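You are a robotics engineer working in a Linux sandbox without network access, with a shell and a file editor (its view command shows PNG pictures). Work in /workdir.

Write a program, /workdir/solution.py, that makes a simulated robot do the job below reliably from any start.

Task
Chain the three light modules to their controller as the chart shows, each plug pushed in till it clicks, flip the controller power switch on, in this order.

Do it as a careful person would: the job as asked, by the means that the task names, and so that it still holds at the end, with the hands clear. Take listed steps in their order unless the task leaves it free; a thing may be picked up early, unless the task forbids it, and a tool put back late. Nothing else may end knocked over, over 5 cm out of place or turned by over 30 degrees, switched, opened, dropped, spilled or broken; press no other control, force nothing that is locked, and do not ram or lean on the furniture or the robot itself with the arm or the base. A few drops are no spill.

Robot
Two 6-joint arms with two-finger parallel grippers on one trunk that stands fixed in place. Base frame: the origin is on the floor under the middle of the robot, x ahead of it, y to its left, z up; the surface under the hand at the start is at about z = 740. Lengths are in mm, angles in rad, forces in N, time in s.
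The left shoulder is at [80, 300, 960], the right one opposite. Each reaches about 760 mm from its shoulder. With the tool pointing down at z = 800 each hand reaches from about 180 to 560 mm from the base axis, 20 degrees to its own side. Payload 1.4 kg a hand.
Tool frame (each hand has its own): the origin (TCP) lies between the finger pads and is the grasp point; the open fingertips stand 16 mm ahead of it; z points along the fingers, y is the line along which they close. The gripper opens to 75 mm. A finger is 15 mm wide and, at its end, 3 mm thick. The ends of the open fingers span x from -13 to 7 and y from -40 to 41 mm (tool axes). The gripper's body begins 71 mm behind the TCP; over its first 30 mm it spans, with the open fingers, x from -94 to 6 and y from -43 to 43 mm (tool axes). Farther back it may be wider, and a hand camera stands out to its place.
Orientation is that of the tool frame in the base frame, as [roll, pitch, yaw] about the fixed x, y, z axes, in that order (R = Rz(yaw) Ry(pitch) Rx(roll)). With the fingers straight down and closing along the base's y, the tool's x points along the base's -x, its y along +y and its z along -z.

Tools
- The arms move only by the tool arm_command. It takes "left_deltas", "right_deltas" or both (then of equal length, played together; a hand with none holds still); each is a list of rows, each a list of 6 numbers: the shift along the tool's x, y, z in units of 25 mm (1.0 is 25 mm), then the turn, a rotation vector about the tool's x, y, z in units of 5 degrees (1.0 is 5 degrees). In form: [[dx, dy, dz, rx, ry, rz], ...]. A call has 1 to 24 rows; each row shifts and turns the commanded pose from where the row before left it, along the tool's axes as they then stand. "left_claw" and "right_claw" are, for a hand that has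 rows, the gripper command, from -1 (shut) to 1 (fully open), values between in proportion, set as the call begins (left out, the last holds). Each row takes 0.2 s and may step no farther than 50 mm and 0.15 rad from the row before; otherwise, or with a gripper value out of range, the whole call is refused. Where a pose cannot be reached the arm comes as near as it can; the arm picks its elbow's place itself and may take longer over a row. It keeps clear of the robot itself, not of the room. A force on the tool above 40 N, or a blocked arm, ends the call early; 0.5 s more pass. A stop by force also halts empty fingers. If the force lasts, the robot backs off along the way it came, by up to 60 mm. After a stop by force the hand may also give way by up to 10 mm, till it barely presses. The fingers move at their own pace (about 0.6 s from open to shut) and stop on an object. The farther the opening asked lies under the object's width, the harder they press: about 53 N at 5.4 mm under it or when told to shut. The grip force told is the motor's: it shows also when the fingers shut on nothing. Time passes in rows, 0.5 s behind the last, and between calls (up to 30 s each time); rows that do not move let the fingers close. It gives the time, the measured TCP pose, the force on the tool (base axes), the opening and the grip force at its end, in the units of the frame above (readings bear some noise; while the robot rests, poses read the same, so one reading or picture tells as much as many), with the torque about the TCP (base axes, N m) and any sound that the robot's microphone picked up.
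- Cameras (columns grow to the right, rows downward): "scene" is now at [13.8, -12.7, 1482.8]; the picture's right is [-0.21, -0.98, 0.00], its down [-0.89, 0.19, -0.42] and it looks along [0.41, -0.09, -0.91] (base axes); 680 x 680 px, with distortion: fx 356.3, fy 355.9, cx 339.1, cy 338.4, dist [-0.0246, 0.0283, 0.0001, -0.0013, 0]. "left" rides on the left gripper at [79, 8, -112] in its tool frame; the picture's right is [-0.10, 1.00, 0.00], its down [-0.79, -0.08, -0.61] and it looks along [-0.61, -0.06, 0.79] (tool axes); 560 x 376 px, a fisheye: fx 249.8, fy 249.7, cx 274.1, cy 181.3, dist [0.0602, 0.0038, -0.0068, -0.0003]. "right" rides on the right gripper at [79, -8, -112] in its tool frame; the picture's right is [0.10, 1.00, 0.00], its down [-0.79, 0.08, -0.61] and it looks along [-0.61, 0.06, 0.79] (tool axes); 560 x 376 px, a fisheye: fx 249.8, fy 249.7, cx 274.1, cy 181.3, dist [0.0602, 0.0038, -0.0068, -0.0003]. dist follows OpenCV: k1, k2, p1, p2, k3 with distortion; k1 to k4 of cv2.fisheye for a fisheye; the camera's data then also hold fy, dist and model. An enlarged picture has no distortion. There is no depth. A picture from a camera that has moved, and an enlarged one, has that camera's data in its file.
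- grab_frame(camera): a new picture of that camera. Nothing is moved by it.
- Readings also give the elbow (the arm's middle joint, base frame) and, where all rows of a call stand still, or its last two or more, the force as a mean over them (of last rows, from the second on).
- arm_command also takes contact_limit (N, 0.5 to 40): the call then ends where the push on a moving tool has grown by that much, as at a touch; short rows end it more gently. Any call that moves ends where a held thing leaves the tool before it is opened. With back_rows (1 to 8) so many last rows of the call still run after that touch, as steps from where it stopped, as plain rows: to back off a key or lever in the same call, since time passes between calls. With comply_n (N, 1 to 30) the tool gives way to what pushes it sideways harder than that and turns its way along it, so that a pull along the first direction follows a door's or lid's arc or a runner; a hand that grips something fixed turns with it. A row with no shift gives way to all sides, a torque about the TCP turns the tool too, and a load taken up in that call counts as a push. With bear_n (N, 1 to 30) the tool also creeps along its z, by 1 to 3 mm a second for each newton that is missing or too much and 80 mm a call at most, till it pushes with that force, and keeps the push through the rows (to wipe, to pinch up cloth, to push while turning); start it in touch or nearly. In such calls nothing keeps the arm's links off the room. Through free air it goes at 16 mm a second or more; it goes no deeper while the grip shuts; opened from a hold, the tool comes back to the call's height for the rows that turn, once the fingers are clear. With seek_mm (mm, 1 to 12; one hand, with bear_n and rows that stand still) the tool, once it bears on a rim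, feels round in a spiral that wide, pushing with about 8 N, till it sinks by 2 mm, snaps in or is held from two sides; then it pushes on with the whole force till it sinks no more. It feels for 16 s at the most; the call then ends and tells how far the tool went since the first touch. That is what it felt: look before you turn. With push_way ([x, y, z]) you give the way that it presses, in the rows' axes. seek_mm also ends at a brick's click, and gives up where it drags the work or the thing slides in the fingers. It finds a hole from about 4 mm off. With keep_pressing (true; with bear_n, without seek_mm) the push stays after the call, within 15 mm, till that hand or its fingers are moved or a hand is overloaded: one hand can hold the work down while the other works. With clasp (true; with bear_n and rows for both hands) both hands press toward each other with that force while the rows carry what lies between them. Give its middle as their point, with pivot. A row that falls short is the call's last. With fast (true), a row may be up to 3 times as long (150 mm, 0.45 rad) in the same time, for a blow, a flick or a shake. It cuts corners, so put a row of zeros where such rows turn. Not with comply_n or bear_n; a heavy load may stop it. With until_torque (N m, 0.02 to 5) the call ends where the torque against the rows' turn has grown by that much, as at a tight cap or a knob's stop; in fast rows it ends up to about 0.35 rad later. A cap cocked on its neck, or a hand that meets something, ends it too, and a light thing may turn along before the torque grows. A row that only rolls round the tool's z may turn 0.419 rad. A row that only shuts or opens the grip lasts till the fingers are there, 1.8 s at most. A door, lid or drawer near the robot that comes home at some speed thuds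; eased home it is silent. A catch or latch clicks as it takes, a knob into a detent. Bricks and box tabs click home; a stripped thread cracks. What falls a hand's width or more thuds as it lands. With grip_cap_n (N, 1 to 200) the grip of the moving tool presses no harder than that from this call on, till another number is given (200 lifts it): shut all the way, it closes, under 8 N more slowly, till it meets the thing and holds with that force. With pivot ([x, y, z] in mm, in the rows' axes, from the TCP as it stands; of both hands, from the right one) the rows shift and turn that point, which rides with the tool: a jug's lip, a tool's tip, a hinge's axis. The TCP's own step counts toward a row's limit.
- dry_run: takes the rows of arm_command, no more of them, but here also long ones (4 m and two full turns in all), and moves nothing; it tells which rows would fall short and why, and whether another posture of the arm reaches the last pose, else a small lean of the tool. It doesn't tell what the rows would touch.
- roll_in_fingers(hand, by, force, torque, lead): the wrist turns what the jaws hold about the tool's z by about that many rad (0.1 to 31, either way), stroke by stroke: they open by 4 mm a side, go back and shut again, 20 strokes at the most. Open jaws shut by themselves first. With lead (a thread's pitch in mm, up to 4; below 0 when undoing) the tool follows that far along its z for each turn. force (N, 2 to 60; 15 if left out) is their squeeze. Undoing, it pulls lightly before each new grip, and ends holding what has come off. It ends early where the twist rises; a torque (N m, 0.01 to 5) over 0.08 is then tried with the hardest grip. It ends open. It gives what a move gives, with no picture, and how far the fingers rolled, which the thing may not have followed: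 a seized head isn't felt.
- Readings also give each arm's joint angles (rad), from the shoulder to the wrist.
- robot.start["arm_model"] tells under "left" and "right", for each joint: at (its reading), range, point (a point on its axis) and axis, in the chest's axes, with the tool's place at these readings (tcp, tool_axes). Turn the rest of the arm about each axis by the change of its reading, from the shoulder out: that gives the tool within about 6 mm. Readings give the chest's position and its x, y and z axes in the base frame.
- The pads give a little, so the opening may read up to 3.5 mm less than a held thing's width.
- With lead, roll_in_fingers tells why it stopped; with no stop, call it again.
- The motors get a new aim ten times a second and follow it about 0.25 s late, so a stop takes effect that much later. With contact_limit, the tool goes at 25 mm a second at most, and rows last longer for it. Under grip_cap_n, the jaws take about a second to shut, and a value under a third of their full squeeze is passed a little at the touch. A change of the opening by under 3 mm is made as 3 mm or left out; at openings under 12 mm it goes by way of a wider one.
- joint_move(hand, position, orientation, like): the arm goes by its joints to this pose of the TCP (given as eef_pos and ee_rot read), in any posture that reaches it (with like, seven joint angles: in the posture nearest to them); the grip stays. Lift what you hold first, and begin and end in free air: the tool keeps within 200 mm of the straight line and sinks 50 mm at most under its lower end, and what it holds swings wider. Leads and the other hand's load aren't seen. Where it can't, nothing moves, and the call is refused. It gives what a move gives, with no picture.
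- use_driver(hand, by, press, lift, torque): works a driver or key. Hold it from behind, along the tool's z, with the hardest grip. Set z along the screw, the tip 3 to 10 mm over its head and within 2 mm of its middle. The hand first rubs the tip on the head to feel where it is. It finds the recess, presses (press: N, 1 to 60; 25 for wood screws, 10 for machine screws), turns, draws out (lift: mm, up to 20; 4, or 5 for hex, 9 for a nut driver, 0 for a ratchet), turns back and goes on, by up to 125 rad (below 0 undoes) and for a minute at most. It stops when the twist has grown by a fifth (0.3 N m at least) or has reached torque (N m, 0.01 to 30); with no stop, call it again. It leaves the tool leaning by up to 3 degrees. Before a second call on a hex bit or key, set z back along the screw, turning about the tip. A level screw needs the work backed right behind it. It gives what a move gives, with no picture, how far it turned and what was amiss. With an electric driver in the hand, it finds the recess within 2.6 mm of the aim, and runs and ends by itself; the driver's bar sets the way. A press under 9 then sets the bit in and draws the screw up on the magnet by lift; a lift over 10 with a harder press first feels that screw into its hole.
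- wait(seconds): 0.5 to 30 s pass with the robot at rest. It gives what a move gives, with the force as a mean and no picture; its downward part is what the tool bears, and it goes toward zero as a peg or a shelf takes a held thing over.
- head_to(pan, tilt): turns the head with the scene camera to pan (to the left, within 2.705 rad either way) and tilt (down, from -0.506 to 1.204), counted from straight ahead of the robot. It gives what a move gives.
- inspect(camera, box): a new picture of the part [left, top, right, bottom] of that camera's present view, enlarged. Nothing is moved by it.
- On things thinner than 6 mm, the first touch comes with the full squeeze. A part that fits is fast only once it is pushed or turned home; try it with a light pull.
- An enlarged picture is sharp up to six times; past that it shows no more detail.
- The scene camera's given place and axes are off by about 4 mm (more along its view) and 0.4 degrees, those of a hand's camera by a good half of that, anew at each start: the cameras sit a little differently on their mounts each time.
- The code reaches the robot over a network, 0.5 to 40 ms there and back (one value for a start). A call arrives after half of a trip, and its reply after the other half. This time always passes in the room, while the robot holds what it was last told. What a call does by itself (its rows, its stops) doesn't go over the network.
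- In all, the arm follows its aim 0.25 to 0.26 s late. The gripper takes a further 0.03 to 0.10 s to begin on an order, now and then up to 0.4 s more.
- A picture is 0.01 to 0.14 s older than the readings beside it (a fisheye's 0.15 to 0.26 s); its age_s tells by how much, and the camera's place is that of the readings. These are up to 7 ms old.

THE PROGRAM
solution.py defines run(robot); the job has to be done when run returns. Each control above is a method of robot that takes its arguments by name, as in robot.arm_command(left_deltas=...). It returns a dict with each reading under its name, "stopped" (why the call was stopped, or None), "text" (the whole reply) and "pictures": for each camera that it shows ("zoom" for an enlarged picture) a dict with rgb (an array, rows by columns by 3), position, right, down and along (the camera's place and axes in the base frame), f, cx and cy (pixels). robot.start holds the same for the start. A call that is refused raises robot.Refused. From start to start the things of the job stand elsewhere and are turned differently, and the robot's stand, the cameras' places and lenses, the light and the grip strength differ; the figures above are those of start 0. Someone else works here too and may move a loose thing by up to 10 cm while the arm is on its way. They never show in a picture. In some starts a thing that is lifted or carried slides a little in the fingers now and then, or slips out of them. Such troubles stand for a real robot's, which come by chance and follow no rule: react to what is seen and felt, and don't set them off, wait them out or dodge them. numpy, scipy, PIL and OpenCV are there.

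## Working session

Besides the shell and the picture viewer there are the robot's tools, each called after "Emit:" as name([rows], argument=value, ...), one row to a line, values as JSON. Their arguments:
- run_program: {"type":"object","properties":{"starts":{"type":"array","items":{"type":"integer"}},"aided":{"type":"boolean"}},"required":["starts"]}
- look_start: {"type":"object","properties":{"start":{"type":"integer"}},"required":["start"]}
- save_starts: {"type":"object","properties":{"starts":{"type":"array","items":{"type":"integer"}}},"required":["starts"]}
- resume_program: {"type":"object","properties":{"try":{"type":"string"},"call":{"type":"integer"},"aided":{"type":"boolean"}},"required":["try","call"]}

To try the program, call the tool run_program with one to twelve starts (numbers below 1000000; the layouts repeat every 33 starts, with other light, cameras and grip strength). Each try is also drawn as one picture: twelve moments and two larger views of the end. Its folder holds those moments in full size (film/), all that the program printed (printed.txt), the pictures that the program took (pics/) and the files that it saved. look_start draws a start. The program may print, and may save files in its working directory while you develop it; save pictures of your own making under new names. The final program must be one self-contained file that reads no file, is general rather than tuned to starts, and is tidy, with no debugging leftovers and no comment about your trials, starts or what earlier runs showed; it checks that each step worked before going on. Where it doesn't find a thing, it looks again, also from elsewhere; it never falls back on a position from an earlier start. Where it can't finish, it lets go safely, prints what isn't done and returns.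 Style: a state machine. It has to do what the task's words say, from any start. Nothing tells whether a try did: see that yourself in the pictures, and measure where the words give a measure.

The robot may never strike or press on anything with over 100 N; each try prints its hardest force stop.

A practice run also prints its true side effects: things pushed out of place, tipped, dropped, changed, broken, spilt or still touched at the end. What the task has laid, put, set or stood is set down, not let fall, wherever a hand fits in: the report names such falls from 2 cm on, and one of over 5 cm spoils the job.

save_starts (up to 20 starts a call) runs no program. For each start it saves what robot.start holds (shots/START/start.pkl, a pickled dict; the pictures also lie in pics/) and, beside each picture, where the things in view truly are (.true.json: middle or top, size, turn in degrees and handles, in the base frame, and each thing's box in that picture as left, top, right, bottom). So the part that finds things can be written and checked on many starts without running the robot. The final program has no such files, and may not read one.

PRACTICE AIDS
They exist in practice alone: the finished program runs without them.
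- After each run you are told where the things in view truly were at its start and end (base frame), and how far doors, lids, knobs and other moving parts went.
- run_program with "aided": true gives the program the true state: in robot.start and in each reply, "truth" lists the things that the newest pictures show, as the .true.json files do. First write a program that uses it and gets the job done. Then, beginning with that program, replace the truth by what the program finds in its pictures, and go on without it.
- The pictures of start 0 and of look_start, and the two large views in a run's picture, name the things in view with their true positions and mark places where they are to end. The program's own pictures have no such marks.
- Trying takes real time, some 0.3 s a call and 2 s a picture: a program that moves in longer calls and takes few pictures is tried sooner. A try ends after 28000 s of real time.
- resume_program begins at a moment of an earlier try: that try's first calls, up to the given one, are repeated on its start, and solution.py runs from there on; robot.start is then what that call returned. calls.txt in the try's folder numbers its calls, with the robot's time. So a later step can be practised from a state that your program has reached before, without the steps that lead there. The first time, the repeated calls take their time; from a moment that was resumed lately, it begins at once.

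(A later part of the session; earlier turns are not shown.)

```bash
cd /workdir && cat src/c_arm.py src/b_parts.py
```

```text
# ---------------------------------------------------------------- the arms

STIFFNESS = np.array([80, 80, 80, 10, 10, 10]) * 1000.0     # of the joints, N mm / rad
FLEX = np.array([1.1, 1.1, 1.1, 1, 1, 1])                   # the long links bend as well
PARK = np.array([-1.1, 0.2, 1.85, 1.1, 1.57, 0.0])          # joint angles that leave the bench in plain view
JOINT_MARGIN = 0.08
ELBOW_LEAST = 0.52
FULL_OPENING = 75.0
FINGER = ((-6, 3.5, 16), (-30, 10, -9), (-73, 32, -42))     # sections of a finger: front edge, thickness, z


class Kinematics:
    def __init__(self, model, chest):
        self.used = [i for i, axis in enumerate(model["axis"]) if np.any(axis)]
        self.rest = np.array(model["at"], float)[self.used]
        self.points = apply(chest, np.array(model["point"])[self.used])
        self.axes = unit(np.array(model["axis"], float)[self.used]) @ chest[:3, :3].T
        self.low, self.high = np.array(model["range"], float)[self.used].T
        self.low[2] = ELBOW_LEAST
        self.tool = chest @ frame(Rotation.from_matrix(np.transpose(model["tool_axes"])).as_matrix(), model["tcp"])
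        wrist = self.points[5] + self.axes[5] * ((self.points[4] - self.points[5]) @ self.axes[5])
        self.wrist = apply(inverse(self.tool), wrist)
        self.shoulder = self.points[1] - self.points[0]
        self.links = norm(np.diff([*self.points[1:4], wrist], axis=0))
        self.rest_angles = self.angles(self.tool)
        self.senses = np.sign(self.angles(self.forward(self.rest + 0.1)[0]) - self.rest_angles)

    def forward(self, joints):
        """The tool's pose and its Jacobian (shift, then turn)."""
        pose, axes, points = np.eye(4), [], []
        for point, axis, turned in zip(self.points, self.axes, rotation(self.axes * (joints - self.rest)[:, None])):
            axes.append(pose[:3, :3] @ axis)
            points.append(apply(pose, point))
            pose = pose @ frame(turned, point - turned @ point)
        pose = pose @ self.tool
        return pose, np.c_[np.cross(axes, pose[:3, 3] - points), axes].T

    def inverse(self, goal, joints):
        for _ in range(30):
            pose, jacobian = self.forward(joints)
            miss = np.r_[goal[:3, 3] - pose[:3, 3], rotvec(goal[:3, :3] @ pose[:3, :3].T)]
            if norm(miss[:3]) < 1e-2 and norm(miss[3:]) < 1e-4:
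                return joints
            step = np.linalg.lstsq(jacobian, miss, rcond=None)[0]
            joints = joints + step * min(1, 0.5 / abs(step).max())
        return None

    def angles(self, goal):
        """The arm's angles for a pose in closed form, with the elbow up, each from a zero of its own."""
        upper, fore, hand = self.links
        x, y, z = goal[:3, :3] @ self.wrist + goal[:3, 3] - self.points[0]
        base = math.atan2(y, x)
        c, s = math.cos(base), math.sin(base)
        axes = np.array([[c, s, 0], [-s, c, 0], [0, 0, 1]]) @ goal[:3, :3]
        pitch = math.atan2(axes[0, 2], axes[2, 2]) % (2 * math.pi)
        out = math.hypot(x, y) - self.shoulder[0] - hand * math.sin(pitch)
        up = z - self.shoulder[2] - hand * math.cos(pitch)
        elbow = math.acos(max(-1, min(1, (out ** 2 + up ** 2 - upper ** 2 - fore ** 2) / (2 * upper * fore))))
        lift = math.atan2(out, up) - math.atan2(fore * math.sin(elbow), upper + fore * math.cos(elbow))
        return np.array([base, lift, elbow, pitch - lift - elbow, math.asin(axes[1, 2]), math.atan2(axes[1, 0], axes[1, 1])])

    def posture(self, goal):
        return self.rest + self.senses * (self.angles(goal) - self.rest_angles)

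    def within(self, joints, margin):
        return ((joints > self.low + margin) & (joints < self.high - margin)).all()

    def reaches(self, poses):
        """Whether the joints keep clear of their limits at all the poses."""
        return all(self.within(self.posture(pose), JOINT_MARGIN) for pose in poses)


class Hand:
    def __init__(self, robot, side):
        self.robot, self.side, self.reply = robot, side, robot.start
        chest = frame(Rotation.from_matrix(np.transpose(robot.start["chest axes"])).as_matrix(), robot.start["chest position"])
        self.arm = Kinematics(robot.start["arm_model"][side], chest)
        self.aim, self.lag = self.pose, np.eye(4)
        self.camera = Picture(robot.start["pictures"][side]).moved(inverse(self.pose))
        self.parked = False
        self.clicks = 0

    def reading(self, name):
        return self.reply[f"{self.side}_{name}"]

    @property
    def pose(self):
        return frame(Rotation.from_euler("xyz", self.reading("ee_rot")).as_matrix(), self.reading("eef_pos"))

    @property
    def joints(self):
        return np.array(self.reading("joint angles"), float)[self.arm.used]

    def fingers(self):
        """The fingers as convex solids in the tool frame."""
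        half = self.reading("opening") / 2
        sections = [cuboid((front, 6.5), (half - 0.3, half + thick), [z]) for front, thick, z in FINGER]
        finger = [np.vstack(pair) for pair in zip(sections, sections[1:])]
        return finger + [solid * [1, -1, 1] for solid in finger]

    def follow(self, poses, opening=None):
        """Sends the aim through the poses, one a row. Gives False if the arm was stopped or fell short."""
        self.parked = False
        claw = {} if opening is None else {f"{self.side}_claw": 2 * opening / FULL_OPENING - 1}
        for first in range(0, len(poses), 24):
            rows = []
            for pose in poses[first:first + 24]:
                step, self.aim = inverse(self.aim) @ pose, pose
                rows.append(np.r_[step[:3, 3] / 25, np.degrees(rotvec(step)) / 5].tolist())
            self.reply = self.robot.arm_command(**{f"{self.side}_deltas": rows}, **claw)
            self.clicks += bool(re.search("heard.*(snap|click)", self.reply["text"]))
            if self.reply["stopped"] or "out of reach" in self.reply["text"]:
                self.aim = self.pose
                return False
        return True

    @staticmethod
    def rows(path, step, least=1):
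        """Poses along path(0..1), no farther apart than the step and a row's largest turn."""
        count = least
        while True:
            poses = [path(part) for part in np.linspace(0, 1, count + 1)]
            steps = [inverse(a) @ b for a, b in zip(poses, poses[1:])]
            excess = max(max(norm(s[:3, 3]) / step, norm(rotvec(s)) / 0.14) for s in steps)
            if excess <= 1:
                return poses[1:]
            count = int(np.ceil(count * excess))

    def line(self, *goals, step=30):
        poses = [self.aim]
        for goal in goals:
            start = poses[-1]
            poses += self.rows(lambda part: between(start, goal, part), step)
        return self.follow(poses[1:] + poses[-1:])

    def swing(self, joints, step=45, opening=None):
        """Goes by the joints to a posture."""
        self.lag = np.eye(4)
        start = self.arm.inverse(self.aim, self.joints)
        start = self.joints if start is None else start
        path = lambda part: self.arm.forward(start + (joints - start) * (1 - np.cos(np.pi * part)) / 2)[0]
        return self.follow(self.rows(path, step), opening)

    def approach(self, goal, way, run=20):
        """Comes to a pose along a way. Friction leaves the joints behind by about as much at each such
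        approach, so the aim is set off by what the last one lacked."""
        aim = goal @ self.lag
        arrived = self.line(*[shift(*-back * way) @ aim for back in np.linspace(run, 0, 5)], step=12)
        self.lag = inverse(self.pose) @ self.aim
        return arrived

    def touch_down(self, goal):
        """Goes down to a pose, and on until the bench holds the fingertips up."""
        self.line(shift(z=20) @ goal @ self.lag, step=8)
        for depth in (12, 20, 28):
            self.line(shift(z=-depth) @ goal @ self.lag, step=8)
            if self.pose[2, 3] > goal[2, 3] - depth + 4:
                return

    def set_opening(self, opening):
        self.follow([self.aim] * 3, opening)

    def press(self, pose, point, way, force):
        """From a pose, presses at a point along a way, with a force that rises and falls again. The soft joints
        are led ahead by what that force bends them, so that the tool keeps its attitude."""
        offset = self.pose @ inverse(self.arm.forward(self.joints)[0])
        joints = self.arm.inverse(inverse(offset) @ pose, self.joints)
        lead = self.arm.forward(joints)[1].T @ np.r_[way, np.cross(point - pose[:3, 3], way)] * force * FLEX / STIFFNESS
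        lead *= next((part for part in np.arange(1, 0, -0.05) if self.arm.within(joints + part * lead, 0)), 0)
        path = lambda part: offset @ self.arm.forward(joints + part * lead)[0]
        rise = self.rows(path, 45, least=5)
        return self.follow(self.rows(lambda part: between(self.aim, pose, part), 45) + rise + rise[-1:] * 3 + rise[-2::-1] + [pose])

    def look(self, point, half):
        return self.inspect(self.camera.moved(self.pose).box_round(point, half))

    def look_at(self, points):
        return self.inspect(self.camera.moved(self.pose).box(points))

    def inspect(self, box):
        return Picture(self.robot.inspect(camera=self.side, box=box)["pictures"]["zoom"])


# ---------------------------------------------------------------- the plugs

def rounded_box(half, radius):
    arc = np.linspace(0, np.pi / 2, 4)
    octant = [[np.cos(u) * np.cos(v), np.sin(u) * np.cos(v), np.sin(v)] for v in arc[:-1] for u in arc] + [[0, 0, 1]]
    return ((np.array(half) - radius + radius * np.array(octant)) * cuboid(*[(-1, 1)] * 3)[:, None]).reshape(-1, 3)


def cone(*rings):
    angles = np.arange(24) * np.pi / 12
    return np.array([[x, radius * np.cos(a), radius * np.sin(a)] for x, radius in rings for a in angles])


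BODY = rounded_box((14, 8, 7), 1.95)
BOOT = cone((-14, 5.12), (-24.1, 3.13))
LATCH = cuboid((0, 12.9), (-2.85, 2.85), (5, 7.64))
CORD_END = cone((-24.1, 2.5), (-45, 4.5))
TIP = 27.0              # from the middle of the body to the end of the metal tip
HOME_DEPTH = 12.9       # how far the tip is in its socket after the click
CORD_RADIUS = 2.3
COLOURS = ("yellow", "blue", "red")


def hull(pixels):
    return cv2.convexHull(pixels.astype(np.float32), returnPoints=False).ravel()


def sides(polygon):
    """The sides of a convex polygon and their outward normals."""
    side = np.roll(polygon, -1, 0) - polygon
    normals = unit(side[:, ::-1] * [1, -1])
    return side, normals * np.sign(((polygon - polygon.mean(0)) * normals).sum(1))[:, None]


class Shape:
    """A thing of one colour made of convex solids, the largest first. Hiding solids only cover its outline,
    and plain(points) tells which points of it can be trusted."""

    def __init__(self, solids, hiding=(), plain=None):
        self.solids, self.hiding, self.plain = list(solids), list(hiding), plain

    def outline(self, picture, pose):
        """Points on the outline, with inward normals."""
        parts = []
        for solid in self.solids + self.hiding:
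            pixels = picture.project(apply(pose, solid))
            order = hull(pixels)
            parts.append((solid[order], pixels[order], *sides(pixels[order])))
        points, normals = [], []
        for k, (solid, polygon, side, outward) in enumerate(parts[:len(self.solids)]):
            length = np.r_[0, np.cumsum(norm(side))]
            along = np.arange(1.5, length[-1], 3)
            i = np.searchsorted(length, along) - 1
            part = ((along - length[i]) / norm(side)[i])[:, None]
            pixels, spots = polygon[i] + part * side[i], solid[i] * (1 - part) + np.roll(solid, -1, 0)[i] * part
            keep = self.plain(spots) if self.plain else np.ones(len(i), bool)
            for _, other, _, other_outward in parts[:k] + parts[k + 1:]:
                keep &= ((pixels[:, None] - other) * other_outward).sum(2).max(1) > 1
            points.append(spots[keep])
            normals.append(-outward[i][keep])
        return np.vstack(points), np.vstack(normals)

    def centred(self, picture, colour, guess, reach):
        """The guess shifted across the view, by up to reach, onto the best fitting coloured patch."""
        pixels = picture.project(apply(guess, self.solids[0]))
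        corner = np.floor(pixels.min(0) - 0.12 * np.ptp(pixels, axis=0))
        template = np.full(np.ceil(1.24 * np.ptp(pixels, axis=0)).astype(int)[::-1] + 1, -0.5, np.float32)
        cv2.fillConvexPoly(template, np.round(pixels[hull(pixels)] - corner).astype(np.int32), 1)
        middle, pad = guess[:3, 3], max(template.shape)
        score = cv2.matchTemplate(np.pad(colour_mask(picture.rgb, colour).astype(np.float32), pad), template, cv2.TM_CCORR)
        moves = np.moveaxis(np.indices(score.shape)[::-1], 0, -1) - pad - corner
        way = norm(moves) / (reach * picture.scale(middle))
        score = np.where(way > 1, -1, score * (1 - 0.2 * way))
        move = moves[np.unravel_index(score.argmax(), score.shape)]
        return frame(guess[:3, :3], picture.place + norm(middle - picture.place) * picture.ray(picture.project(middle) + move))

    def fit(self, picture, colour, guess, reach, spread=(0.1, 10), turns=()):
        """The thing's pose and the share of its outline that fits. A guess that fits badly is also tried turned."""
        view, fits = (picture, colour_strength(picture.rgb, colour), self.outline), []
        for turned in [guess] + [guess @ other for other in turns]:
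            start = self.centred(picture, colour, turned, reach)
            fits.append(fit_edges([view], start, start[:3, 3], spread, (1.8, 1.2, 0.7, 0.4, 0.25, 0.25)))
            if fits[-1][1] > 0.85:
                break
        return max(fits, key=lambda fit: fit[1])


PLUG = Shape([BODY, BOOT, LATCH], [CORD_END])
HELD_PLUG = Shape([BODY, BOOT, LATCH], [CORD_END], lambda p: (abs(p[:, 1]) < 6.3) | (p[:, 0] < -11.5) & (p[:, 2] < -3))   # clear of the pads
ROLLS = (0, 180, 90, -90)
ROCKER = Shape([rounded_box((17, 10, 2.5), 1.9)])


# ---------------------------------------------------------------- the rail

LINKS = ((0, -115), (-205, -315), (-405, -515))     # y of the sockets LINE - A IN, A OUT - B IN, B OUT - C IN
LAST_SOCKET = -605
LABELS = (-160, -360, -560)                         # y of the yellow labels A, B and C
LABEL_Z = 5.9
BENCH_Z = -36.0
BENCH_EDGE = -226.0
BENCH_HEIGHT = 740.0
LAMP = np.array([0, -55.5, -1])                     # the controller's lamp, from the rocker
SWITCH = shift(49, 60, 43.2) @ turn("y", 7)         # the rocker when it is off

# Rectangles on the faces as (right, left, bottom, top), from the middle of their socket or label.
MOUTH, SURROUND, LABEL = (-6.5, 6.5, -4.5, 4.5), (-10.6, 10.6, -8.7, 8.7), (-13.07, 13.07, -9.25, 21.05)
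WORD_LINE = ((13.2, 15, 17.5, 26.8), (4.8, 6.6, 17.5, 26.8), (1.2, 2.8, 17.5, 26.8), (-5.1, -3.5, 17.5, 26.8),
             (-9, -7.2, 17.5, 26.8))
WORD_IN = ((4.5, 7, 17.8, 28.5), (0.5, 2.8, 17.8, 28.5), (-6.35, -4.2, 17.8, 28.5))
WORD_OUT = ((1.2, 3.6, 20, 28.1), (-5.3, -2.9, 20, 28.1), (-2.4, 0.7, 17.9, 19.85), (-11.7, -9.3, 17.9, 28.1))


def rail_model():
    """Points on the edges of the sockets, labels and letters, and the direction in which it gets brighter there."""
    outs, ins = [y for y, _ in LINKS[1:]] + [LAST_SOCKET], [y for _, y in LINKS]
    dark = [(y, MOUTH) for y in [0] + ins + outs] + [(0, stroke) for stroke in WORD_LINE]
    light = [*itertools.product(ins, WORD_IN + (SURROUND,)), *itertools.product(outs, WORD_OUT + (SURROUND,)),
             *itertools.product(LABELS, [LABEL])]
    rows = []
    for outward, rectangles in ((1, dark), (-1, light)):
        for y, (right, left, bottom, top) in rectangles:
            ys, zs = (np.linspace(a + 0.6, b - 0.6, int((b - a) / 1.7) + 2) for a, b in ((right, left), (bottom, top)))
            rows += [[0, y + edge, z, 0, side * outward, 0] for edge, side in ((right, -1), (left, 1)) for z in zs]
            rows += [[0, y + a, edge, 0, 0, side * outward] for edge, side in ((bottom, -1), (top, 1)) for a in ys]
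    return np.hsplit(np.array(rows, float), 2)


RAIL_POINTS, RAIL_RISES = rail_model()


def rail_view(picture, hiding):
    """A picture of the rail, made ready for fit_edges. The hiding solids stand before the rail."""
    hidden = cv2.dilate(picture.covered(hiding), disc(7))

    def edges(_, pose):
        pixels = picture.project(apply(pose, RAIL_POINTS))
        seen = picture.holds(pixels, 4)
        seen[seen] = hidden[tuple(pixels[seen].round().astype(int).T[::-1])] == 0
        points, rises, pixels = RAIL_POINTS[seen], RAIL_RISES[seen], pixels[seen]
        along = picture.project(apply(pose, points + np.cross(rises, [0.5, 0, 0]))) - pixels
        across = picture.project(apply(pose, points + rises / 2)) - pixels
        normals = unit(along[:, ::-1] * [1, -1])
        return points, normals * np.sign((across * normals).sum(1))[:, None]

    return picture, colour_strength(picture.rgb, "grey"), edges


def search_rail(view, guess, centre, reach):
    """Twists about the centre, across the view by up to reach, that lay the rail's edges on the picture; the best first."""
    picture, grey, edges = view
    span = int(reach * picture.scale(centre))
    slopes = np.stack([np.pad(cv2.Sobel(cv2.GaussianBlur(grey, (0, 0), 2), -1, *order) / 8, span + 1)
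                       for order in ((1, 0), (0, 1))], -1)
    sight, trials = unit(centre - picture.place), []
    for roll, farther in itertools.product(np.radians(np.arange(-6, 6.1, 1.5)), (-12, -6, 0, 6, 12)):
        twist = np.r_[sight * roll, sight * farther]
        pose = nudged(guess, twist, centre)
        points, normals = edges(picture, pose)
        score = np.zeros((span + 1, span + 1))
        for (u, v), normal in zip(picture.project(apply(pose, points[::2])).round().astype(int) + 1, normals[::2]):
            score += np.clip(slopes[v:v + 2 * span + 1:2, u:u + 2 * span + 1:2] @ normal, -4, 4)
        move, point = 2 * np.array(np.unravel_index(score.argmax(), score.shape))[::-1] - span, centre + twist[3:]
        twist[3:] = picture.place + norm(point - picture.place) * picture.ray(picture.project(point) + move) - centre
        trials.append((score.max(), twist))
    return [twist for _, twist in sorted(trials, key=lambda trial: -trial[0])]


def fit_rail(pictures, guess, centre, spread, reach=0, hiding=()):
    """The rail's pose and the share of its edges that fit. Where the guess fits badly, it is sought within reach."""
    views, reaches = [rail_view(picture, hiding) for picture in pictures], (3, 2, 1.5, 1, 0.6, 0.4, 0.3)
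    best = fit_edges(views, guess, centre, spread, reaches)
    for _ in range(4 if reach else 0):
        if best[1] > 0.72:
            break
        twists = [None] + search_rail(views[0], guess, centre, reach)[:4]
        best = max([best] + [fit_edges(views, guess, centre, spread, reaches, twist) for twist in twists], key=lambda fit: fit[1])
        guess, centre = best[0], apply(best[0] @ inverse(guess), centre)
    return best


# ---------------------------------------------------------------- the bench from above

class TopView:
    """Pictures drawn onto the xy plane of a frame, one pixel a millimetre: rows run along x, columns along y."""

    def __init__(self, pictures, plane, xs, ys):
        self.plane, self.corner = plane, np.array([xs[0], ys[0]], float)
        grid = np.stack(np.meshgrid(np.arange(*xs), np.arange(*ys), [0], indexing="ij"), -1)[:, :, 0]
        self.rgb = np.zeros(grid.shape, np.uint8)
        for picture in pictures:
            pixels = picture.project(apply(plane, grid)).astype(np.float32)
            seen = picture.holds(pixels)
            self.rgb[seen] = cv2.remap(picture.rgb, pixels, None, cv2.INTER_LINEAR)[seen]

    def blobs(self, mask, least, most=np.inf):
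        return [middle[::-1] + self.corner for middle in blobs(mask, least, most)]

    def sample(self, image, points):
        cells = np.moveaxis(np.asarray(points)[..., :2] - self.corner, -1, 0)
        return ndimage.map_coordinates(image.astype(np.float32), cells, order=1, mode="nearest")


def find_rail(pictures):
    """The rail's pose from its three labels, or None."""
    height = BENCH_HEIGHT - BENCH_Z
    view = TopView(pictures, shift(z=height + LABEL_Z), (300, 750), (-750, 550))
    yellow = cv2.morphologyEx(colour_mask(view.rgb, "yellow").astype(np.uint8), cv2.MORPH_CLOSE, disc(11))
    trials = []
    for a, b, c in itertools.permutations(view.blobs(cv2.morphologyEx(yellow, cv2.MORPH_OPEN, disc(9)), 200, 1100), 3):
        heading = bearing(a - c) - 90
        if abs(norm(a - c) - (LABELS[0] - LABELS[2])) < 20 and norm(a + c - 2 * b) < 16 and abs(heading) < 30:
            middle = np.r_[(a + b + c) / 3, height]
            trials.append(fit_rail(pictures, shift(*middle) @ turn("z", heading) @ shift(y=-LABELS[1]), middle, (0.002, 2)))
    rail, share = max(trials, key=lambda trial: trial[1], default=(None, 0))
    return rail if share > 0.35 else None


class Lead:
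    """A lead as a top view shows it. Its plugs on the bench are (x, y, heading in degrees), from left to right."""

    def __init__(self, view, colour):
        self.view, self.colour = view, colour
        patches, _ = ndimage.label(colour_mask(view.rgb, colour), np.ones((3, 3)))
        self.mask = (patches > 0) & (np.bincount(patches.ravel())[patches] > 40)
        self.points = np.argwhere(self.mask)[::5] + view.corner
        bodies = cv2.morphologyEx(self.mask.astype(np.uint8), cv2.MORPH_OPEN, disc(11))
        middles = [middle for middle in view.blobs(bodies, 150) if BENCH_EDGE < middle[0] < -15][:2]
        self.plugs = [np.r_[middle, self.heading(middle)] for middle in sorted(middles, key=lambda middle: -middle[1])]

    def heading(self, middle):
        angles = np.radians(np.arange(0, 360, 2))
        rays = middle - np.c_[np.cos(angles), np.sin(angles)][:, None] * np.arange(10, 36)[:, None]
        cover = ndimage.gaussian_filter1d(self.view.sample(self.mask, rays).mean(1), 2, mode="wrap")
        return wrap(np.degrees(angles[cover.argmax()]))

    def cord(self, start, end=None):
        """The cord's line, a point each millimetre, to the end or as far as it lies on the bench. It bridges short gaps."""
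        cost = 1 + 60 * (1 - cv2.GaussianBlur(self.mask.astype(np.float32), (0, 0), 1.5)) ** 4
        index = np.arange(cost.size).reshape(cost.shape)
        pairs = [(index[:-1], index[1:], 1), (index[:, :-1], index[:, 1:], 1),
                 (index[:-1, :-1], index[1:, 1:], 2 ** 0.5), (index[:-1, 1:], index[1:, :-1], 2 ** 0.5)]
        a, b, length = (np.concatenate([np.broadcast_to(pair[i], pair[0].shape).ravel() for pair in pairs]) for i in range(3))
        graph = sparse.csr_matrix((length * (cost.flat[a] + cost.flat[b]) / 2, (a, b)), (cost.size, cost.size))
        points, cells = np.argwhere(self.mask) + self.view.corner, index[self.mask]
        first = cells[norm(points - start[:2]).argmin()]
        far, previous = dijkstra(graph, directed=False, indices=first, return_predecessors=True)
        merit = np.where((points[:, 0] > BENCH_EDGE) & (far[cells] < 900), far[cells], 0) if end is None else -norm(points - end[:2])
        path = [cells[merit.argmax()]]
        while path[-1] != first:
            path.append(previous[path[-1]])
        line = ndimage.gaussian_filter1d(np.c_[np.unravel_index(path[::-1], cost.shape)] + self.view.corner, 3, axis=0, mode="nearest")
        along = np.r_[0, np.cumsum(norm(np.diff(line, axis=0)))]
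        return np.stack([np.interp(np.arange(along[-1] + 1), along, line[:, i]) for i in range(2)], 1)

    def shows(self, points):
        return self.view.sample(self.mask, points) > 0.5


def read_chart(picture):
    """The leads' colours from the controller outward, as the thin arcs on the white chart show them, or None."""
    paleness = cv2.medianBlur(picture.rgb.min(2), 31)
    thin = np.array([cv2.morphologyEx(colour_strength(picture.rgb, colour), cv2.MORPH_TOPHAT, disc(11)) for colour in COLOURS])
    drawn = (paleness > 0.75 * paleness.max()) & (thin.max(0) > 35)
    arcs = [blobs(drawn & (thin.argmax(0) == i), 120) for i in range(len(COLOURS))]
    if not all(arcs):
        return None
    order = np.argsort([found[0][0] for found in arcs])
    a, b, c = (arcs[i][0] for i in order)
    return [COLOURS[i] for i in order] if norm(a + c - 2 * b) < 0.2 * norm(c - a) else None


def sits_in(pictures, colour, socket):
    """Whether a plug of that colour stands out of a socket."""
    body = apply(socket, cuboid(np.arange(-26, -10, 2), (-4, 0, 4), [5]))
    return any(picture.share(colour_mask(picture.rgb, colour), body) > 0.6 for picture in pictures)


def lamp_is_lit(picture):
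    """Whether a bright green patch shows on the pale housing."""
    red, green, _ = np.moveaxis(cv2.GaussianBlur(picture.rgb.astype(np.float32), (0, 0), 2), -1, 0)
    return bool(blobs((green - red > np.median(green - red) + 18) & (green > np.median(green)), 0.003 * green.size))


def find_cord(picture, colour, line, plane, reach):
    """The shift in the plane, by up to reach, that lays the line best on the cord, and the share that then lies on it."""
    low, high = np.floor(line.min(0)) - reach - 5, np.ceil(line.max(0)) + reach + 5
    view = TopView([picture], plane, *zip(low, high))
    mask = colour_mask(view.rgb, colour)
    moves = cuboid(*[np.arange(-reach, reach + 1)] * 2, [0])[:, :2]
    score = view.sample(cv2.GaussianBlur(mask.astype(np.float32), (0, 0), 2), line + moves[:, None]).mean(1)
    move = moves[(score * (1 - 0.15 * (norm(moves) / reach) ** 2)).argmax()]
    return move, view.sample(mask, line + move).mean()
```

```bash
cd /workdir && cat src/a_geom.py; cat runs/033_start114/printed.txt; ls runs/033_start114 runs/033_start114/film
```

```text
"""Chains three light modules to their controller with three patch leads, then switches the controller on.

Lengths are in mm, angles in rad (degrees where a name says so), forces in N. Poses are 4 x 4 matrices.
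Plug frame: origin in the middle of the body, x toward the tip, z toward the latch.
Rail frame: origin in the mouth of the LINE socket, x into the sockets, z up.
"""
import copy
import enum
import itertools
import math
import re

import cv2
import numpy as np
from scipy import ndimage, sparse
from scipy.sparse.csgraph import dijkstra
from scipy.spatial.distance import cdist
from scipy.spatial.transform import Rotation


# ---------------------------------------------------------------- geometry

def rotation(vector):
    return Rotation.from_rotvec(vector).as_matrix()


def rotvec(matrix):
    return Rotation.from_matrix(matrix[:3, :3]).as_rotvec()


def frame(axes, origin=(0, 0, 0)):
    pose = np.eye(4)
    pose[:3, :3], pose[:3, 3] = axes, origin
    return pose


def shift(x=0.0, y=0.0, z=0.0):
    return frame(np.eye(3), (x, y, z))


def turn(axis, degrees):
    i, j = {"x": (1, 2), "y": (2, 0), "z": (0, 1)}[axis]
    pose, c, s = np.eye(4), math.cos(math.radians(degrees)), math.sin(math.radians(degrees))
    pose[i, i], pose[i, j], pose[j, i], pose[j, j] = c, -s, s, c
    return pose


def inverse(pose):
    return frame(pose[:3, :3].T, -pose[:3, :3].T @ pose[:3, 3])


def apply(pose, points):
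    return np.asarray(points, float) @ pose[:3, :3].T + pose[:3, 3]


def apply_flat(pose, points):
    return np.asarray(points, float)[..., :2] @ pose[:2, :2].T + pose[:2, 3]


def nudged(pose, twist, centre):
    """The pose turned about the centre by twist[:3] and shifted by twist[3:]."""
    axes = rotation(twist[:3])
    return frame(axes, centre - axes @ centre + twist[3:]) @ pose


def between(a, b, part):
    return frame(a[:3, :3] @ rotation(part * rotvec(inverse(a) @ b)), a[:3, 3] + part * (b[:3, 3] - a[:3, 3]))


def norm(vectors):
    return np.linalg.norm(vectors, axis=-1)


def unit(vectors):
    return vectors / np.maximum(norm(vectors), 1e-9)[..., None]


def bearing(vector):
    return np.degrees(np.arctan2(vector[1], vector[0]))


def wrap(degrees):
    return (degrees + 180) % 360 - 180


def cuboid(xs, ys, zs):
    return np.array(list(itertools.product(xs, ys, zs)), float)


def tool(heading, lean):
    """Tool axes with the fingers down, leaning toward the heading (both in degrees) and closing across it."""
    return turn("z", heading) @ turn("y", 180 - lean)


class Setback(Exception):
    """A step did not work out; the bench has to be looked at anew."""


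# ---------------------------------------------------------------- pictures

class Picture:
    def __init__(self, data):
        self.data = data
        self.rgb = data["rgb"]
        self.place = np.array(data["position"], float)
        self.axes = np.array([data["right"], data["down"], data["along"]], float)
        self.focal = np.array([data["f"], data.get("fy", data["f"])], float)
        self.centre = np.array([data["cx"], data["cy"]], float)
        self.size = np.array(self.rgb.shape[1::-1])

    def moved(self, motion):
        right, down, along = self.axes @ motion[:3, :3].T
        return Picture(dict(self.data, position=apply(motion, self.place), right=right, down=down, along=along))

    def project(self, points):
        seen = (np.asarray(points, float) - self.place) @ self.axes.T
        flat, k = seen[..., :2] / np.maximum(seen[..., 2:], 1e-3), self.data.get("dist")
        radius = norm(flat)[..., None] + 1e-9
        if self.data.get("model") == "fisheye":
            angle = np.arctan(radius)
            flat = flat / radius * angle * np.polyval([*k[3::-1], 1], angle ** 2)
        elif k is not None:
            flat = flat * np.polyval([k[1], k[0], 1], radius ** 2)
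        return flat * self.focal + self.centre

    def ray(self, pixels):
        """Viewing directions of pixels of an enlarged picture."""
        flat = (np.asarray(pixels, float) - self.centre) / self.focal
        return unit(np.concatenate([flat, np.ones_like(flat[..., :1])], -1) @ self.axes)

    def on_plane(self, pixels, plane):
        """Where the pixels' rays meet the xy plane of a frame."""
        rays, up = self.ray(pixels), plane[:3, 2]
        return self.place + rays * (((plane[:3, 3] - self.place) @ up) / (rays @ up))[..., None]

    def scale(self, point):
        """Pixels to a millimetre at a point."""
        return self.focal[0] / norm(point - self.place)

    def holds(self, pixels, margin=0):
        return ((pixels >= margin) & (pixels <= self.size - 1 - margin)).all(-1)

    def share(self, mask, points):
        """The share of the points that fall on the mask."""
        return ndimage.map_coordinates(mask.astype(np.float32), self.project(points).T[::-1], order=0).mean()

    def covered(self, solids):
        """The pixels that convex solids, each given by its points, cover."""
        mask = np.zeros(self.rgb.shape[:2], np.uint8)
        for solid in solids:
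            cv2.fillConvexPoly(mask, cv2.convexHull(np.clip(self.project(solid), -2e4, 2e4).round().astype(np.int32)), 1)
        return mask

    def box(self, points):
        """The square part of this view that holds the points."""
        pixels = self.project(points)
        half = min(np.ptp(pixels, axis=0).max() / 2, self.size.min() / 2 - 1)
        middle = np.clip((pixels.max(0) + pixels.min(0)) / 2, half, self.size - 1 - half)
        return [int(round(v)) for v in np.r_[middle - half, middle + half]]

    def box_round(self, point, half):
        return self.box(point + half * np.array([[1, 0], [-1, 0], [0, 1], [0, -1]]) @ self.axes[:2])


def colour_mask(rgb, colour):
    r, g, b = np.moveaxis(cv2.GaussianBlur(rgb.astype(np.float32), (0, 0), 0.7), -1, 0)
    if colour == "yellow":
        return (np.minimum(r, g) - b > 0.35 * g + 8) & (g > 0.62 * r) & (g < 1.2 * r)
    if colour == "red":
        return r - np.maximum(g, b) > 0.38 * r + 8
    return (b - r > 0.38 * b + 8) & (b > 1.1 * g)


def colour_strength(rgb, colour):
    weights = {"yellow": (0.5, 0.5, -1), "red": (1, -0.5, -0.5), "blue": (-0.5, -0.5, 1), "grey": (1 / 3,) * 3}
    return cv2.GaussianBlur(rgb.astype(np.float32) @ np.float32(weights[colour]), (0, 0), 0.7)


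def blobs(mask, least, most=np.inf):
    """Middles (column, row) of the mask's patches of a fitting area, the largest first."""
    _, _, stats, middles = cv2.connectedComponentsWithStats(mask.astype(np.uint8))
    areas = stats[1:, cv2.CC_STAT_AREA]
    return [middles[1 + i] for i in np.argsort(-areas) if least <= areas[i] <= most]


def disc(diameter):
    return cv2.getStructuringElement(cv2.MORPH_ELLIPSE, (diameter, diameter))


def rising_edges(image, pixels, normals, reach, floor):
    """The steepest rise of the image along each normal, and whether there is one."""
    step = max(0.25, reach / 24)
    offsets = np.arange(-reach - 1, reach + 1.01, step)
    lines = pixels[:, None] + normals[:, None] * offsets[:, None]
    values = ndimage.map_coordinates(image, [lines[..., 1], lines[..., 0]], order=1, mode="nearest")
    slopes = ndimage.gaussian_filter1d(values, max(0.5, step) / step, axis=1, order=1, mode="nearest") / step
    best = np.clip((slopes * (1 - 0.3 * (offsets / (reach + 1)) ** 2)).argmax(1), 1, len(offsets) - 2)
    before, peak, after = (slopes[np.arange(len(best)), best + i] for i in (-1, 0, 1))
    offset = offsets[best] + step * np.clip((before - after) / 2 / np.minimum(before - 2 * peak + after, -1e-9), -1, 1)
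    found = pixels + normals * offset[:, None]
    inside = ((found > 2) & (found < np.array(image.shape[::-1]) - 3)).all(1)
    return found, (peak > floor) & (abs(offset) < reach) & inside


def fit_edges(views, guess, centre, spread, reaches, twist=None):
    """Fits a model's edges to pictures, seeking them within each of the reaches in turn. Each view is
    (picture, image, edges), where edges(picture, pose) gives model points and the directions in which
    the image rises there. Gives the pose and the share of the points that fit."""
    twist = np.zeros(6) if twist is None else twist
    prior = np.diag(1 / np.repeat(spread, 3) ** 2)
    for reach in reaches:
        pose, matches, total = nudged(guess, twist, centre), [], 0
        for picture, image, edges in views:
            points, normals = edges(picture, pose)
            span = max(2, reach * picture.scale(centre))
            found, ok = rising_edges(image, picture.project(apply(pose, points)), normals, span, 4)
            matches.append((picture, points[ok], found[ok], normals[ok], 0.4 * span))
            total += len(points)
        for _ in range(6):
            pose, matrix, vector, fitting = nudged(guess, twist, centre), prior.copy(), -prior @ twist, 0
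            for picture, points, found, normals, scatter in matches:
                world = apply(pose, points)
                pixels = picture.project(world)
                slope = np.stack([((picture.project(world + e) - pixels) * normals).sum(1) * 100
                                  for e in np.eye(3) / 100], 1)
                jacobian = np.c_[np.cross(world - centre - twist[3:], slope), slope]
                miss = ((found - pixels) * normals).sum(1)
                weight = 1 / (1 + (miss / scatter) ** 2) ** 2 / scatter ** 2
                matrix += jacobian.T @ (jacobian * weight[:, None])
                vector += jacobian.T @ (weight * miss)
                fitting += (abs(miss) < scatter).sum()
            twist = twist + np.linalg.solve(matrix, vector)
    return nudged(guess, twist, centre), fitting / max(total, 1)


ORIENT 0
SURVEY 8
   [('y', [[-170, -193, 78], [-70, -211, 78]]), ('b', [[-178, -460, -98], [-78, -473, -98]]), ('r', [[-26, 5, 96], [-127, -9, 96]])] []
   red right at [ -77.4 -143.8] facing 83 hang 205 lean 22 bank 0 cost 77 -> [ -17. -650.] 0
   cord [4. 0.] 1.0 down [-0.1  2.7 -0.2] tilt 0.00 | #18 op2.1  
   cord gap 1.2 | #20 op2.1  
   cord gap 1.4 | #25 op2.1  
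SURVEY 29
   [('y', [[-170, -193, 78], [-70, -211, 78]]), ('b', [[-178, -460, -98], [-78, -473, -98]]), ('r', [[-90, -586, 6], [-66, -669, 20]])] []
   yellow right at [-171.1 -328.8] facing 43 hang 220 lean 0 bank 0 cost 60 -> [-40.2  65.2] 979
   cord [3. 0.] 0.77 down [-0.7  0.8  5.2] tilt 0.00 | #40 op2.6  
   cord gap 1.3 | #42 op2.6  
   cord gap 1.3 | #46 op2.6  
SURVEY 49
   [('y', [[-170, -138, 58], [-72, -201, 54]]), ('b', [[-204, -422, -80], [-107, -434, -84]]), ('r', [[-90, -586, 6], [-66, -669, 20]])] []
   yellow right at [-212.  -279.3] facing 36 hang 205 lean 0 bank 60 cost 52 -> [-17.  -57.5] 0
   cord [10. -1.] 0.79 down [-1.3 -0.9  2.1] tilt 0.08 | #61 op2.6  
   cord gap 1.4 | #63 op2.6  
   cord gap 1.3 | #67 op2.3  heard: thud, thud
SURVEY 71
   [('y', [[-105, 34, 22], [-65, -99, 10]]), ('b', []), ('r', [[-90, -586, 6], [-66, -669, 20]])] []
   yellow right to -115 
   plug [ -6.2 -18.7   6.8  -3.4  -1.6   0.1] 1.00 0.92 0.64 0.54 | #81 op33.5  
   plug [-2.4 -0.1  1.   1.3 -1.  -0.7] 0.98 0.92 0.57 0.66 | #89 op34.3  
   miss [-0.5 -1.  -0.1] 0.97 | #91 op34.3  
   tip [-32.   -1.3   3.   -1.5   0.2  -0.3] 0.96 0.91 H [-9.6  0.8 10.1 -0.   0.2] | #96 op15.1  
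   tip [-10.1   0.7   0.1   0.1   0.4   0.2] 1.00 0.91 H  | #99 op15.1  
   tip [-5.6  0.7  0.6  0.  -0.   0.2] 1.00 0.90 H  | #102 op15.1  
   tip [ 3.   0.1  0.  -0.3  0.1  0.5] 0.99 0.89 H  | #105 op15.1  
   tip [ 8.5 -0.2  0.1  0.3  0.2  0.1] 0.99 0.87 H [-9.4  0.8 10.  -0.2  0.1] | #108 op15.1  
   tip [13.2 -0.   0.3  0.9 -0.9  0.1] 0.99 0.85 H [-9.5  0.8 10.2 -0.2  0.1] | #111 op15.1  heard: snap
SURVEY 114
   [('y', [[-102, 34, 36]]), ('b', []), ('r', [[-90, -586, 6], [-67, -669, 20]])] [-115]
   yellow left to 0 
   plug [-10.6 -17.4   4.8  -3.6  -0.8   1.2] 0.97 0.90 0.64 0.55 | #124 op33.5  
   miss [ 0.8 -2.9  1.4] 0.98 | #126 op33.5  
   tip [-32.2  10.2  -6.7   1.8   2.4  -0.3] 0.99 0.85 H [-9.2  0.2 11.   0.2 -0.2] | #131 op15.1  
   tip [-10.5  -0.3   1.3  -0.2   0.2  -0.2] 1.00 0.93 H  | #134 op15.1  
   tip [-3.8 -1.9 -1.4 -0.1  0.2 -0.1] 0.99 0.92 H  | #137 op15.1  
   tip [ 3.   0.3 -0.1  0.1  0.4 -0.1] 1.00 0.93 H  | #140 op15.1  
   tip [ 8.7  0.2 -0.2 -0.2  0.2  0.2] 1.00 0.92 H [-8.6  0.  10.8  0.3 -0.2] | #143 op15.1  
   tip [17.6 -4.  -1.4 -0.6  0.3 -0.9] 0.96 0.75 H [-9.3  0.2 10.7  0.3 -0.2] | #146 op15.1  
   tip [18.5 -4.1 -1.1 -1.5 -0.6  0.1] 0.99 0.77 H [-9.2  0.  11.   0.2 -0.4] | #149 op15.1 stopped in row 11 (left hand): the arm was blocked; the 
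   tip [21.9 -4.6 -1.  -2.6  0.1 -1.5] 1.00 0.74 H [-9.4  0.1 10.8 -0.2 -2.7] | #152 op15.1 stopped in row 10 (left hand): the arm was blocked; the heard: snap
SURVEY 155
   [('b', []), ('r', [[-90, -586, 6], [-67, -669, 20]])] [0, -115]
   red right at [-218.1 -659. ] facing 13 hang 190 lean 0 bank 25 cost 15 -> [ -17. -460.] 0
   cord [ 1. -6.] 0.77 down [-1.4  0.7  4.8] tilt 0.08 | #166 op2.9  
   cord gap 1.4 | #168 op2.9  
   cord gap 1.4 | #172 op2.9  
SURVEY 176
   [('b', []), ('r', [[-68, -408, -4], [-62, -504, 6]])] [0, -115]
   red right to -515 
   plug [-0.4 -4.2 -3.5  0.2 -0.8  1.4] 0.96 0.91 0.48 0.68 | #185 op33.8  
   plug [-1.5 -8.  -4.4 -0.4 -0.8  1.9] 0.98 0.91 0.52 0.67 | #191 op33.8  
   miss [-0.8 -0.4  0.3] 0.99 | #193 op33.8  
   tip [-32.1  -1.4   2.8  -0.1  -0.   -0.2] 0.97 0.91 H [-9.4  0.6 10.4 -0.  -0.1] | #198 op15.1  
   tip [-9.7  0.8 -0.2 -0.1  0.4 -0.2] 1.00 0.90 H  | #201 op15.1  
   tip [-4.6 -0.4  0.  -0.1  0.3  0.2] 1.00 0.89 H  | #204 op15.1  
   tip [ 2.3 -0.5  0.1 -0.1  0.4 -0.1] 1.00 0.89 H  | #207 op15.1  
   tip [ 8.4 -0.1  0.   0.1 -0.1  0.6] 1.00 0.89 H [-8.8  1.1 10.2 -0.2 -0.3] | #210 op15.1  
   tip [13.2  0.1  0.1  0.1 -1.1  0.9] 1.00 0.87 H [-8.7  1.1 10.3 -0.1 -0.3] | #213 op15.1  heard: snap
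SURVEY 216
   [('b', []), ('r', [[-64, -406, 10]])] [0, -115, -515]
   red right to -405 
   plug [-0.9 -5.9 -3.6  0.  -1.   1.9] 0.98 0.92 0.55 0.68 | #225 op34.1  
   miss [-1.2  0.   0. ] 0.95 | #227 op34.1  
   tip [-33.7  -2.7  -0.1  -0.3   0.6   0.6] 1.00 0.88 H [-10.    0.8  11.   -0.1   0.1] | #232 op15.1  
   tip [-8.8 -0.6  0.7 -0.2  0.4 -0.2] 1.00 0.88 H  | #235 op15.1  
   tip [-4.3 -0.5  0.2 -0.2 -0.5 -0.1] 1.00 0.88 H  | #238 op15.1  
   tip [ 2.4  0.3  0.1 -0.2  0.3 -0.2] 1.00 0.88 H  | #241 op15.1  
   tip [ 8.7  0.1  0.   0.2 -0.5  0.6] 1.00 0.88 H [-9.1  0.9 10.5 -0.2  0.1] | #244 op15.1  
   tip [12.3  0.4  0.2  0.9 -1.   0.8] 1.00 0.85 H [-9.4  1.1 10.9 -0.2  0.1] | #247 op15.1 stopped in row 10 (right hand): the arm was blocked; th heard: snap
SURVEY 250
   [('b', [])] [0, -115, -405, -515]
survey: no lead can be taken as they lie
RECOVER 254
ORIENT 254
SURVEY 259
   [('b', [])] [0, -115, -405, -515]
survey: no lead can be taken as they lie
RECOVER 262
ORIENT 262
SURVEY 267
   [('b', [])] [0, -115, -405, -515]
survey: no lead can be taken as they lie
RECOVER 270
ORIENT 270
SURVEY 275
   [('b', [])] [0, -115, -405, -515]
survey: no lead can be taken as they lie
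RECOVER 278
ORIENT 278
SURVEY 283
   [('b', [])] [0, -115, -405, -515]
survey: no lead can be taken as they lie
RECOVER 286
ORIENT 286
SURVEY 291
   [('b', [])] [0, -115, -405, -515]
survey: no lead can be taken as they lie
RECOVER 294
ORIENT 294
SURVEY 299
   [('b', [])] [0, -115, -405, -515]
survey: no lead can be taken as they lie
RECOVER 302
ORIENT 302
SURVEY 307
   [('b', [])] [0, -115, -405, -515]
survey: no lead can be taken as they lie
RECOVER 310
Not done: 2 of the blue lead's plugs.
Not done: the controller is not switched on.
                                                                                                                                                                                                                                                                                                                                                                                                                                                                                                                                                                                                                                                                                                                                                                                                                                                                                                                                                                                                                                                                                                                                                                                                                                                                                                                                                                                                                                                                                                                                                                                                                                                                                                                                                                                                                                                                                                                                 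                                                                                                                                                                                                                                                                                                                                                                                                                                                                                                                                                                                                                                                                                                                                                                                                                                                                                                                                                                                                                                                                                                                                                                                       
runs/033_start114:
calls.txt
film
film.png
pics
printed.txt
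solution.py
st_000_ORIENT.pkl
st_008_SURVEY.pkl
st_011_PINCH.pkl
st_020_CARRY.pkl
st_029_SURVEY.pkl
st_033_PINCH.pkl
st_042_CARRY.pkl
st_049_SURVEY.pkl
st_053_PINCH.pkl
st_063_CARRY.pkl
st_071_SURVEY.pkl
st_076_PICK.pkl
st_096_ALIGN.pkl
st_105_PUSH.pkl
st_111_RELEASE.pkl
st_114_SURVEY.pkl
st_119_PICK.pkl
st_131_ALIGN.pkl
st_140_PUSH.pkl
st_152_RELEASE.pkl
st_155_SURVEY.pkl
st_159_PINCH.pkl
st_168_CARRY.pkl
st_176_SURVEY.pkl
st_180_PICK.pkl
st_198_ALIGN.pkl
st_207_PUSH.pkl
st_213_RELEASE.pkl
st_216_SURVEY.pkl
st_220_PICK.pkl
st_232_ALIGN.pkl
st_241_PUSH.pkl
st_247_RELEASE.pkl
st_250_SURVEY.pkl
st_254_ORIENT.pkl
st_254_RECOVER.pkl
st_259_SURVEY.pkl
st_262_ORIENT.pkl
st_262_RECOVER.pkl
st_267_SURVEY.pkl
st_270_ORIENT.pkl
st_270_RECOVER.pkl
st_275_SURVEY.pkl
st_278_ORIENT.pkl
st_278_RECOVER.pkl
st_283_SURVEY.pkl
st_286_ORIENT.pkl
st_286_RECOVER.pkl
st_291_SURVEY.pkl
st_294_ORIENT.pkl
st_294_RECOVER.pkl
st_299_SURVEY.pkl
st_302_ORIENT.pkl
st_302_RECOVER.pkl
st_307_SURVEY.pkl
st_310_FINISH.pkl
st_310_RECOVER.pkl
top.png

runs/033_start114/film:
00_0s.png
01_21s.png
02_48s.png
03_74s.png
04_102s.png
05_139s.png
06_165s.png
07_211s.png
08_263s.png
09_329s.png
10_343s.png
11_350s.png
```

```bash
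cd /workdir/dev && cat top.py pic.py lib.py ed.py; python3 top.py 033_start114 0 1 2 3; cp ../v/m.png ../v/m1.png; python3 top.py 033_start112 0 1 2 3 4 5 6 7; cp ../v/m.png ../v/m2.png; grep -v "tip \[" ../runs/033_start112/printed.txt | head -70 | cut -c1-200
```

```text
"""python3 dev/top.py RUN i j k.. : survey top views (by index) -> v/m.png"""
import sys,cv2,numpy as np
ims=[]
for a in sys.argv[1:]:
    if '_' in a: im=cv2.imread(f'/workdir/runs/{a}/top.png'); continue
    i=int(a); ims.append(im[i*270:(i+1)*270])
cv2.imwrite('/workdir/v/m.png',np.vstack(ims))
"""python3 dev/pic.py run cols scale call... -> v/m.png"""
import sys,glob,os
def files(run):
    calls=[int(l.split()[0]) for l in open(run+'/calls.txt') if 'inspect' in l]
    fs=sorted(glob.glob(run+'/pics/*_zoom.png'),key=lambda f:int(os.path.basename(f).split('_')[0]))
    return dict(zip(calls[len(calls)-len(fs):],fs))
if __name__=='__main__':
    from mont import mont
    run='/workdir/runs/'+sys.argv[1]; F=files(run)
    mont([F[int(c)] for c in sys.argv[4:]],'/workdir/v/m.png',int(sys.argv[2]),float(sys.argv[3]))
import glob,pickle,time,json,sys,os
for f in sorted(glob.glob('/workdir/src/[a-z]_*.py')): exec(compile(open(f).read(),f,'exec'))
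np.set_printoptions(precision=1,suppress=True,linewidth=200)
def load(path):
    d=json.load(open(path[:-4]+'.json')); d['rgb']=cv2.imread(path)[...,::-1].copy(); return Picture(d)
exec(open('/workdir/dev/tail.py').read())
from pic import files
def state(run,call,name='*'):
    f=sorted(glob.glob(f'/workdir/runs/{run}/st_{call:03d}_{name}.pkl'))[0]
    return unflat(pickle.loads(zlib.decompress(open(f,'rb').read())),{'robot':None})[0]
def pic(run,call): return load(files('/workdir/runs/'+run)[call])
def edit(path,*pairs):
    path='/workdir/src/'+path; s=open(path).read()
    for a,b in zip(pairs[::2],pairs[1::2]):
        assert s.count(a)==1,(s.count(a),a); s=s.replace(a,b)
    open(path,'w').write(s)
def method(path,name,text):
    import re
    path='/workdir/src/'+path; s=open(path).read()
    m=list(re.finditer(r'^    def %s\(.*?(?=^    def |^    @|^\n\n\S|\Z)'%name,s,re.S|re.M)); assert len(m)==1,(name,len(m)); m=m[0]
    tail='\n' if s[m.end():].startswith('    ') else ''
    open(path,'w').write(s[:m.start()]+text.strip('\n')+'\n'+tail+s[m.end():])
ORIENT 0
SURVEY 8
   [('y', [[-153, -152, 52], [-103, -201, 68]]), ('b', [[-88, -429, -84], [-189, -429, -80]]), ('r', [[-43, -39, 104], [-139, -66, 106]])] []
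   red right at [ -92.2 -138. ] facing 90 hang 205 lean 10 bank 25 cost 45 -> [ -17. -615.] 0
   cord [ 3. -1.] 0.89 down [-1.3  1.3 -5.6] tilt 0.00 | #18 op3.2  
   cord gap 0.8 | #20 op3.2  
   cord gap 0.7 | #25 op3.2  
SURVEY 29
   [('y', [[-167, -148, 56], [-103, -201, 68]]), ('b', [[-88, -429, -84], [-189, -429, -80]]), ('r', [[-144, -550, 24], [-121, -639, 30]])] []
   yellow right at [-219.3 -286.5] facing 28 hang 205 lean 0 bank 45 cost 49 -> [-17.  -57.5] 0
   cord [-5.  1.] 0.76 down [ 1.8 -0.9 -2.9] tilt 0.08 | #41 op3.2  
   cord gap 0.9 | #43 op3.2  
   cord gap 0.9 | #47 op3.2  
SURVEY 51
   [('y', [[-118, 60, 36], [-55, -76, 14]]), ('b', [[-86, -409, -46], [-149, -423, -128]]), ('r', [[-144, -550, 24], [-121, -639, 30]])] []
   yellow right to -115 
   plug [-18.6 -11.    7.2  -2.8  -0.4  -0.9] 0.98 0.90 0.66 0.55 | #61 op33.8  
   plug [ 2.6 -3.   2.7  0.7  1.1  3.7] 0.99 0.91 0.57 0.68 | #69 op34.2  
   miss [-4.6 -2.1  0.8] 0.97 | #71 op34.0  
   miss [2.  0.9 1. ] 0.97 | #73 op34.2  
SURVEY 96
   [('y', [[-115, 57, 50]]), ('b', [[-86, -409, -46], [-149, -423, -128]]), ('r', [[-144, -550, 24], [-121, -639, 30]])] [-115]
   yellow left to 0 
   plug [-21.8  -7.    5.   -2.7   0.6  -1.5] 0.97 0.89 0.66 0.54 | #106 op33.8  
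   miss [ 0.8 -1.6  1.4] 0.96 | #108 op33.8  
SURVEY 137
   [('b', [[-86, -409, -46], [-149, -423, -128]]), ('r', [[-144, -550, 24], [-121, -639, 30]])] [0, -115]
survey: no lead can be taken as they lie
RECOVER 141
ORIENT 141
SURVEY 146
   [('b', [[-86, -409, -46], [-149, -423, -128]]), ('r', [[-144, -550, 24], [-121, -639, 30]])] [0, -115]
survey: no lead can be taken as they lie
RECOVER 149
ORIENT 149
SURVEY 154
   [('b', [[-86, -409, -46], [-149, -423, -128]]), ('r', [[-144, -550, 24], [-121, -639, 30]])] [0, -115]
survey: no lead can be taken as they lie
RECOVER 157
ORIENT 157
SURVEY 162
   [('b', [[-86, -409, -46], [-149, -423, -128]]), ('r', [[-144, -550, 24], [-121, -639, 30]])] [0, -115]
survey: no lead can be taken as they lie
RECOVER 165
ORIENT 165
SURVEY 170
   [('b', [[-86, -409, -46], [-149, -423, -128]]), ('r', [[-144, -550, 24], [-121, -639, 30]])] [0, -115]
survey: no lead can be taken as they lie
RECOVER 173
ORIENT 173
SURVEY 178
   [('b', [[-85, -409, -46], [-149, -423, -128]]), ('r', [[-144, -550, 24], [-121, -639, 30]])] [0, -115]
survey: no lead can be taken as they lie
RECOVER 181
ORIENT 181
SURVEY 186
   [('b', [[-86, -409, -46], [-149, -423, -128]]), ('r', [[-144, -550, 24], [-121, -639, 30]])] [0, -115]
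survey: no lead can be taken as they lie
RECOVER 189
ORIENT 189
SURVEY 194
   [('b', [[-86, -409, -46], [-149, -423, -128]]), ('r', [[-144, -550, 24], [-121, -639, 30]])] [0, -115]
survey: no lead can be taken as they lie
RECOVER 197
Not done: 2 of the blue lead's plugs.
Not done: 2 of the red lead's plugs.
Not done: the controller is not switched on.
                                                                                                                                                                                                        
```

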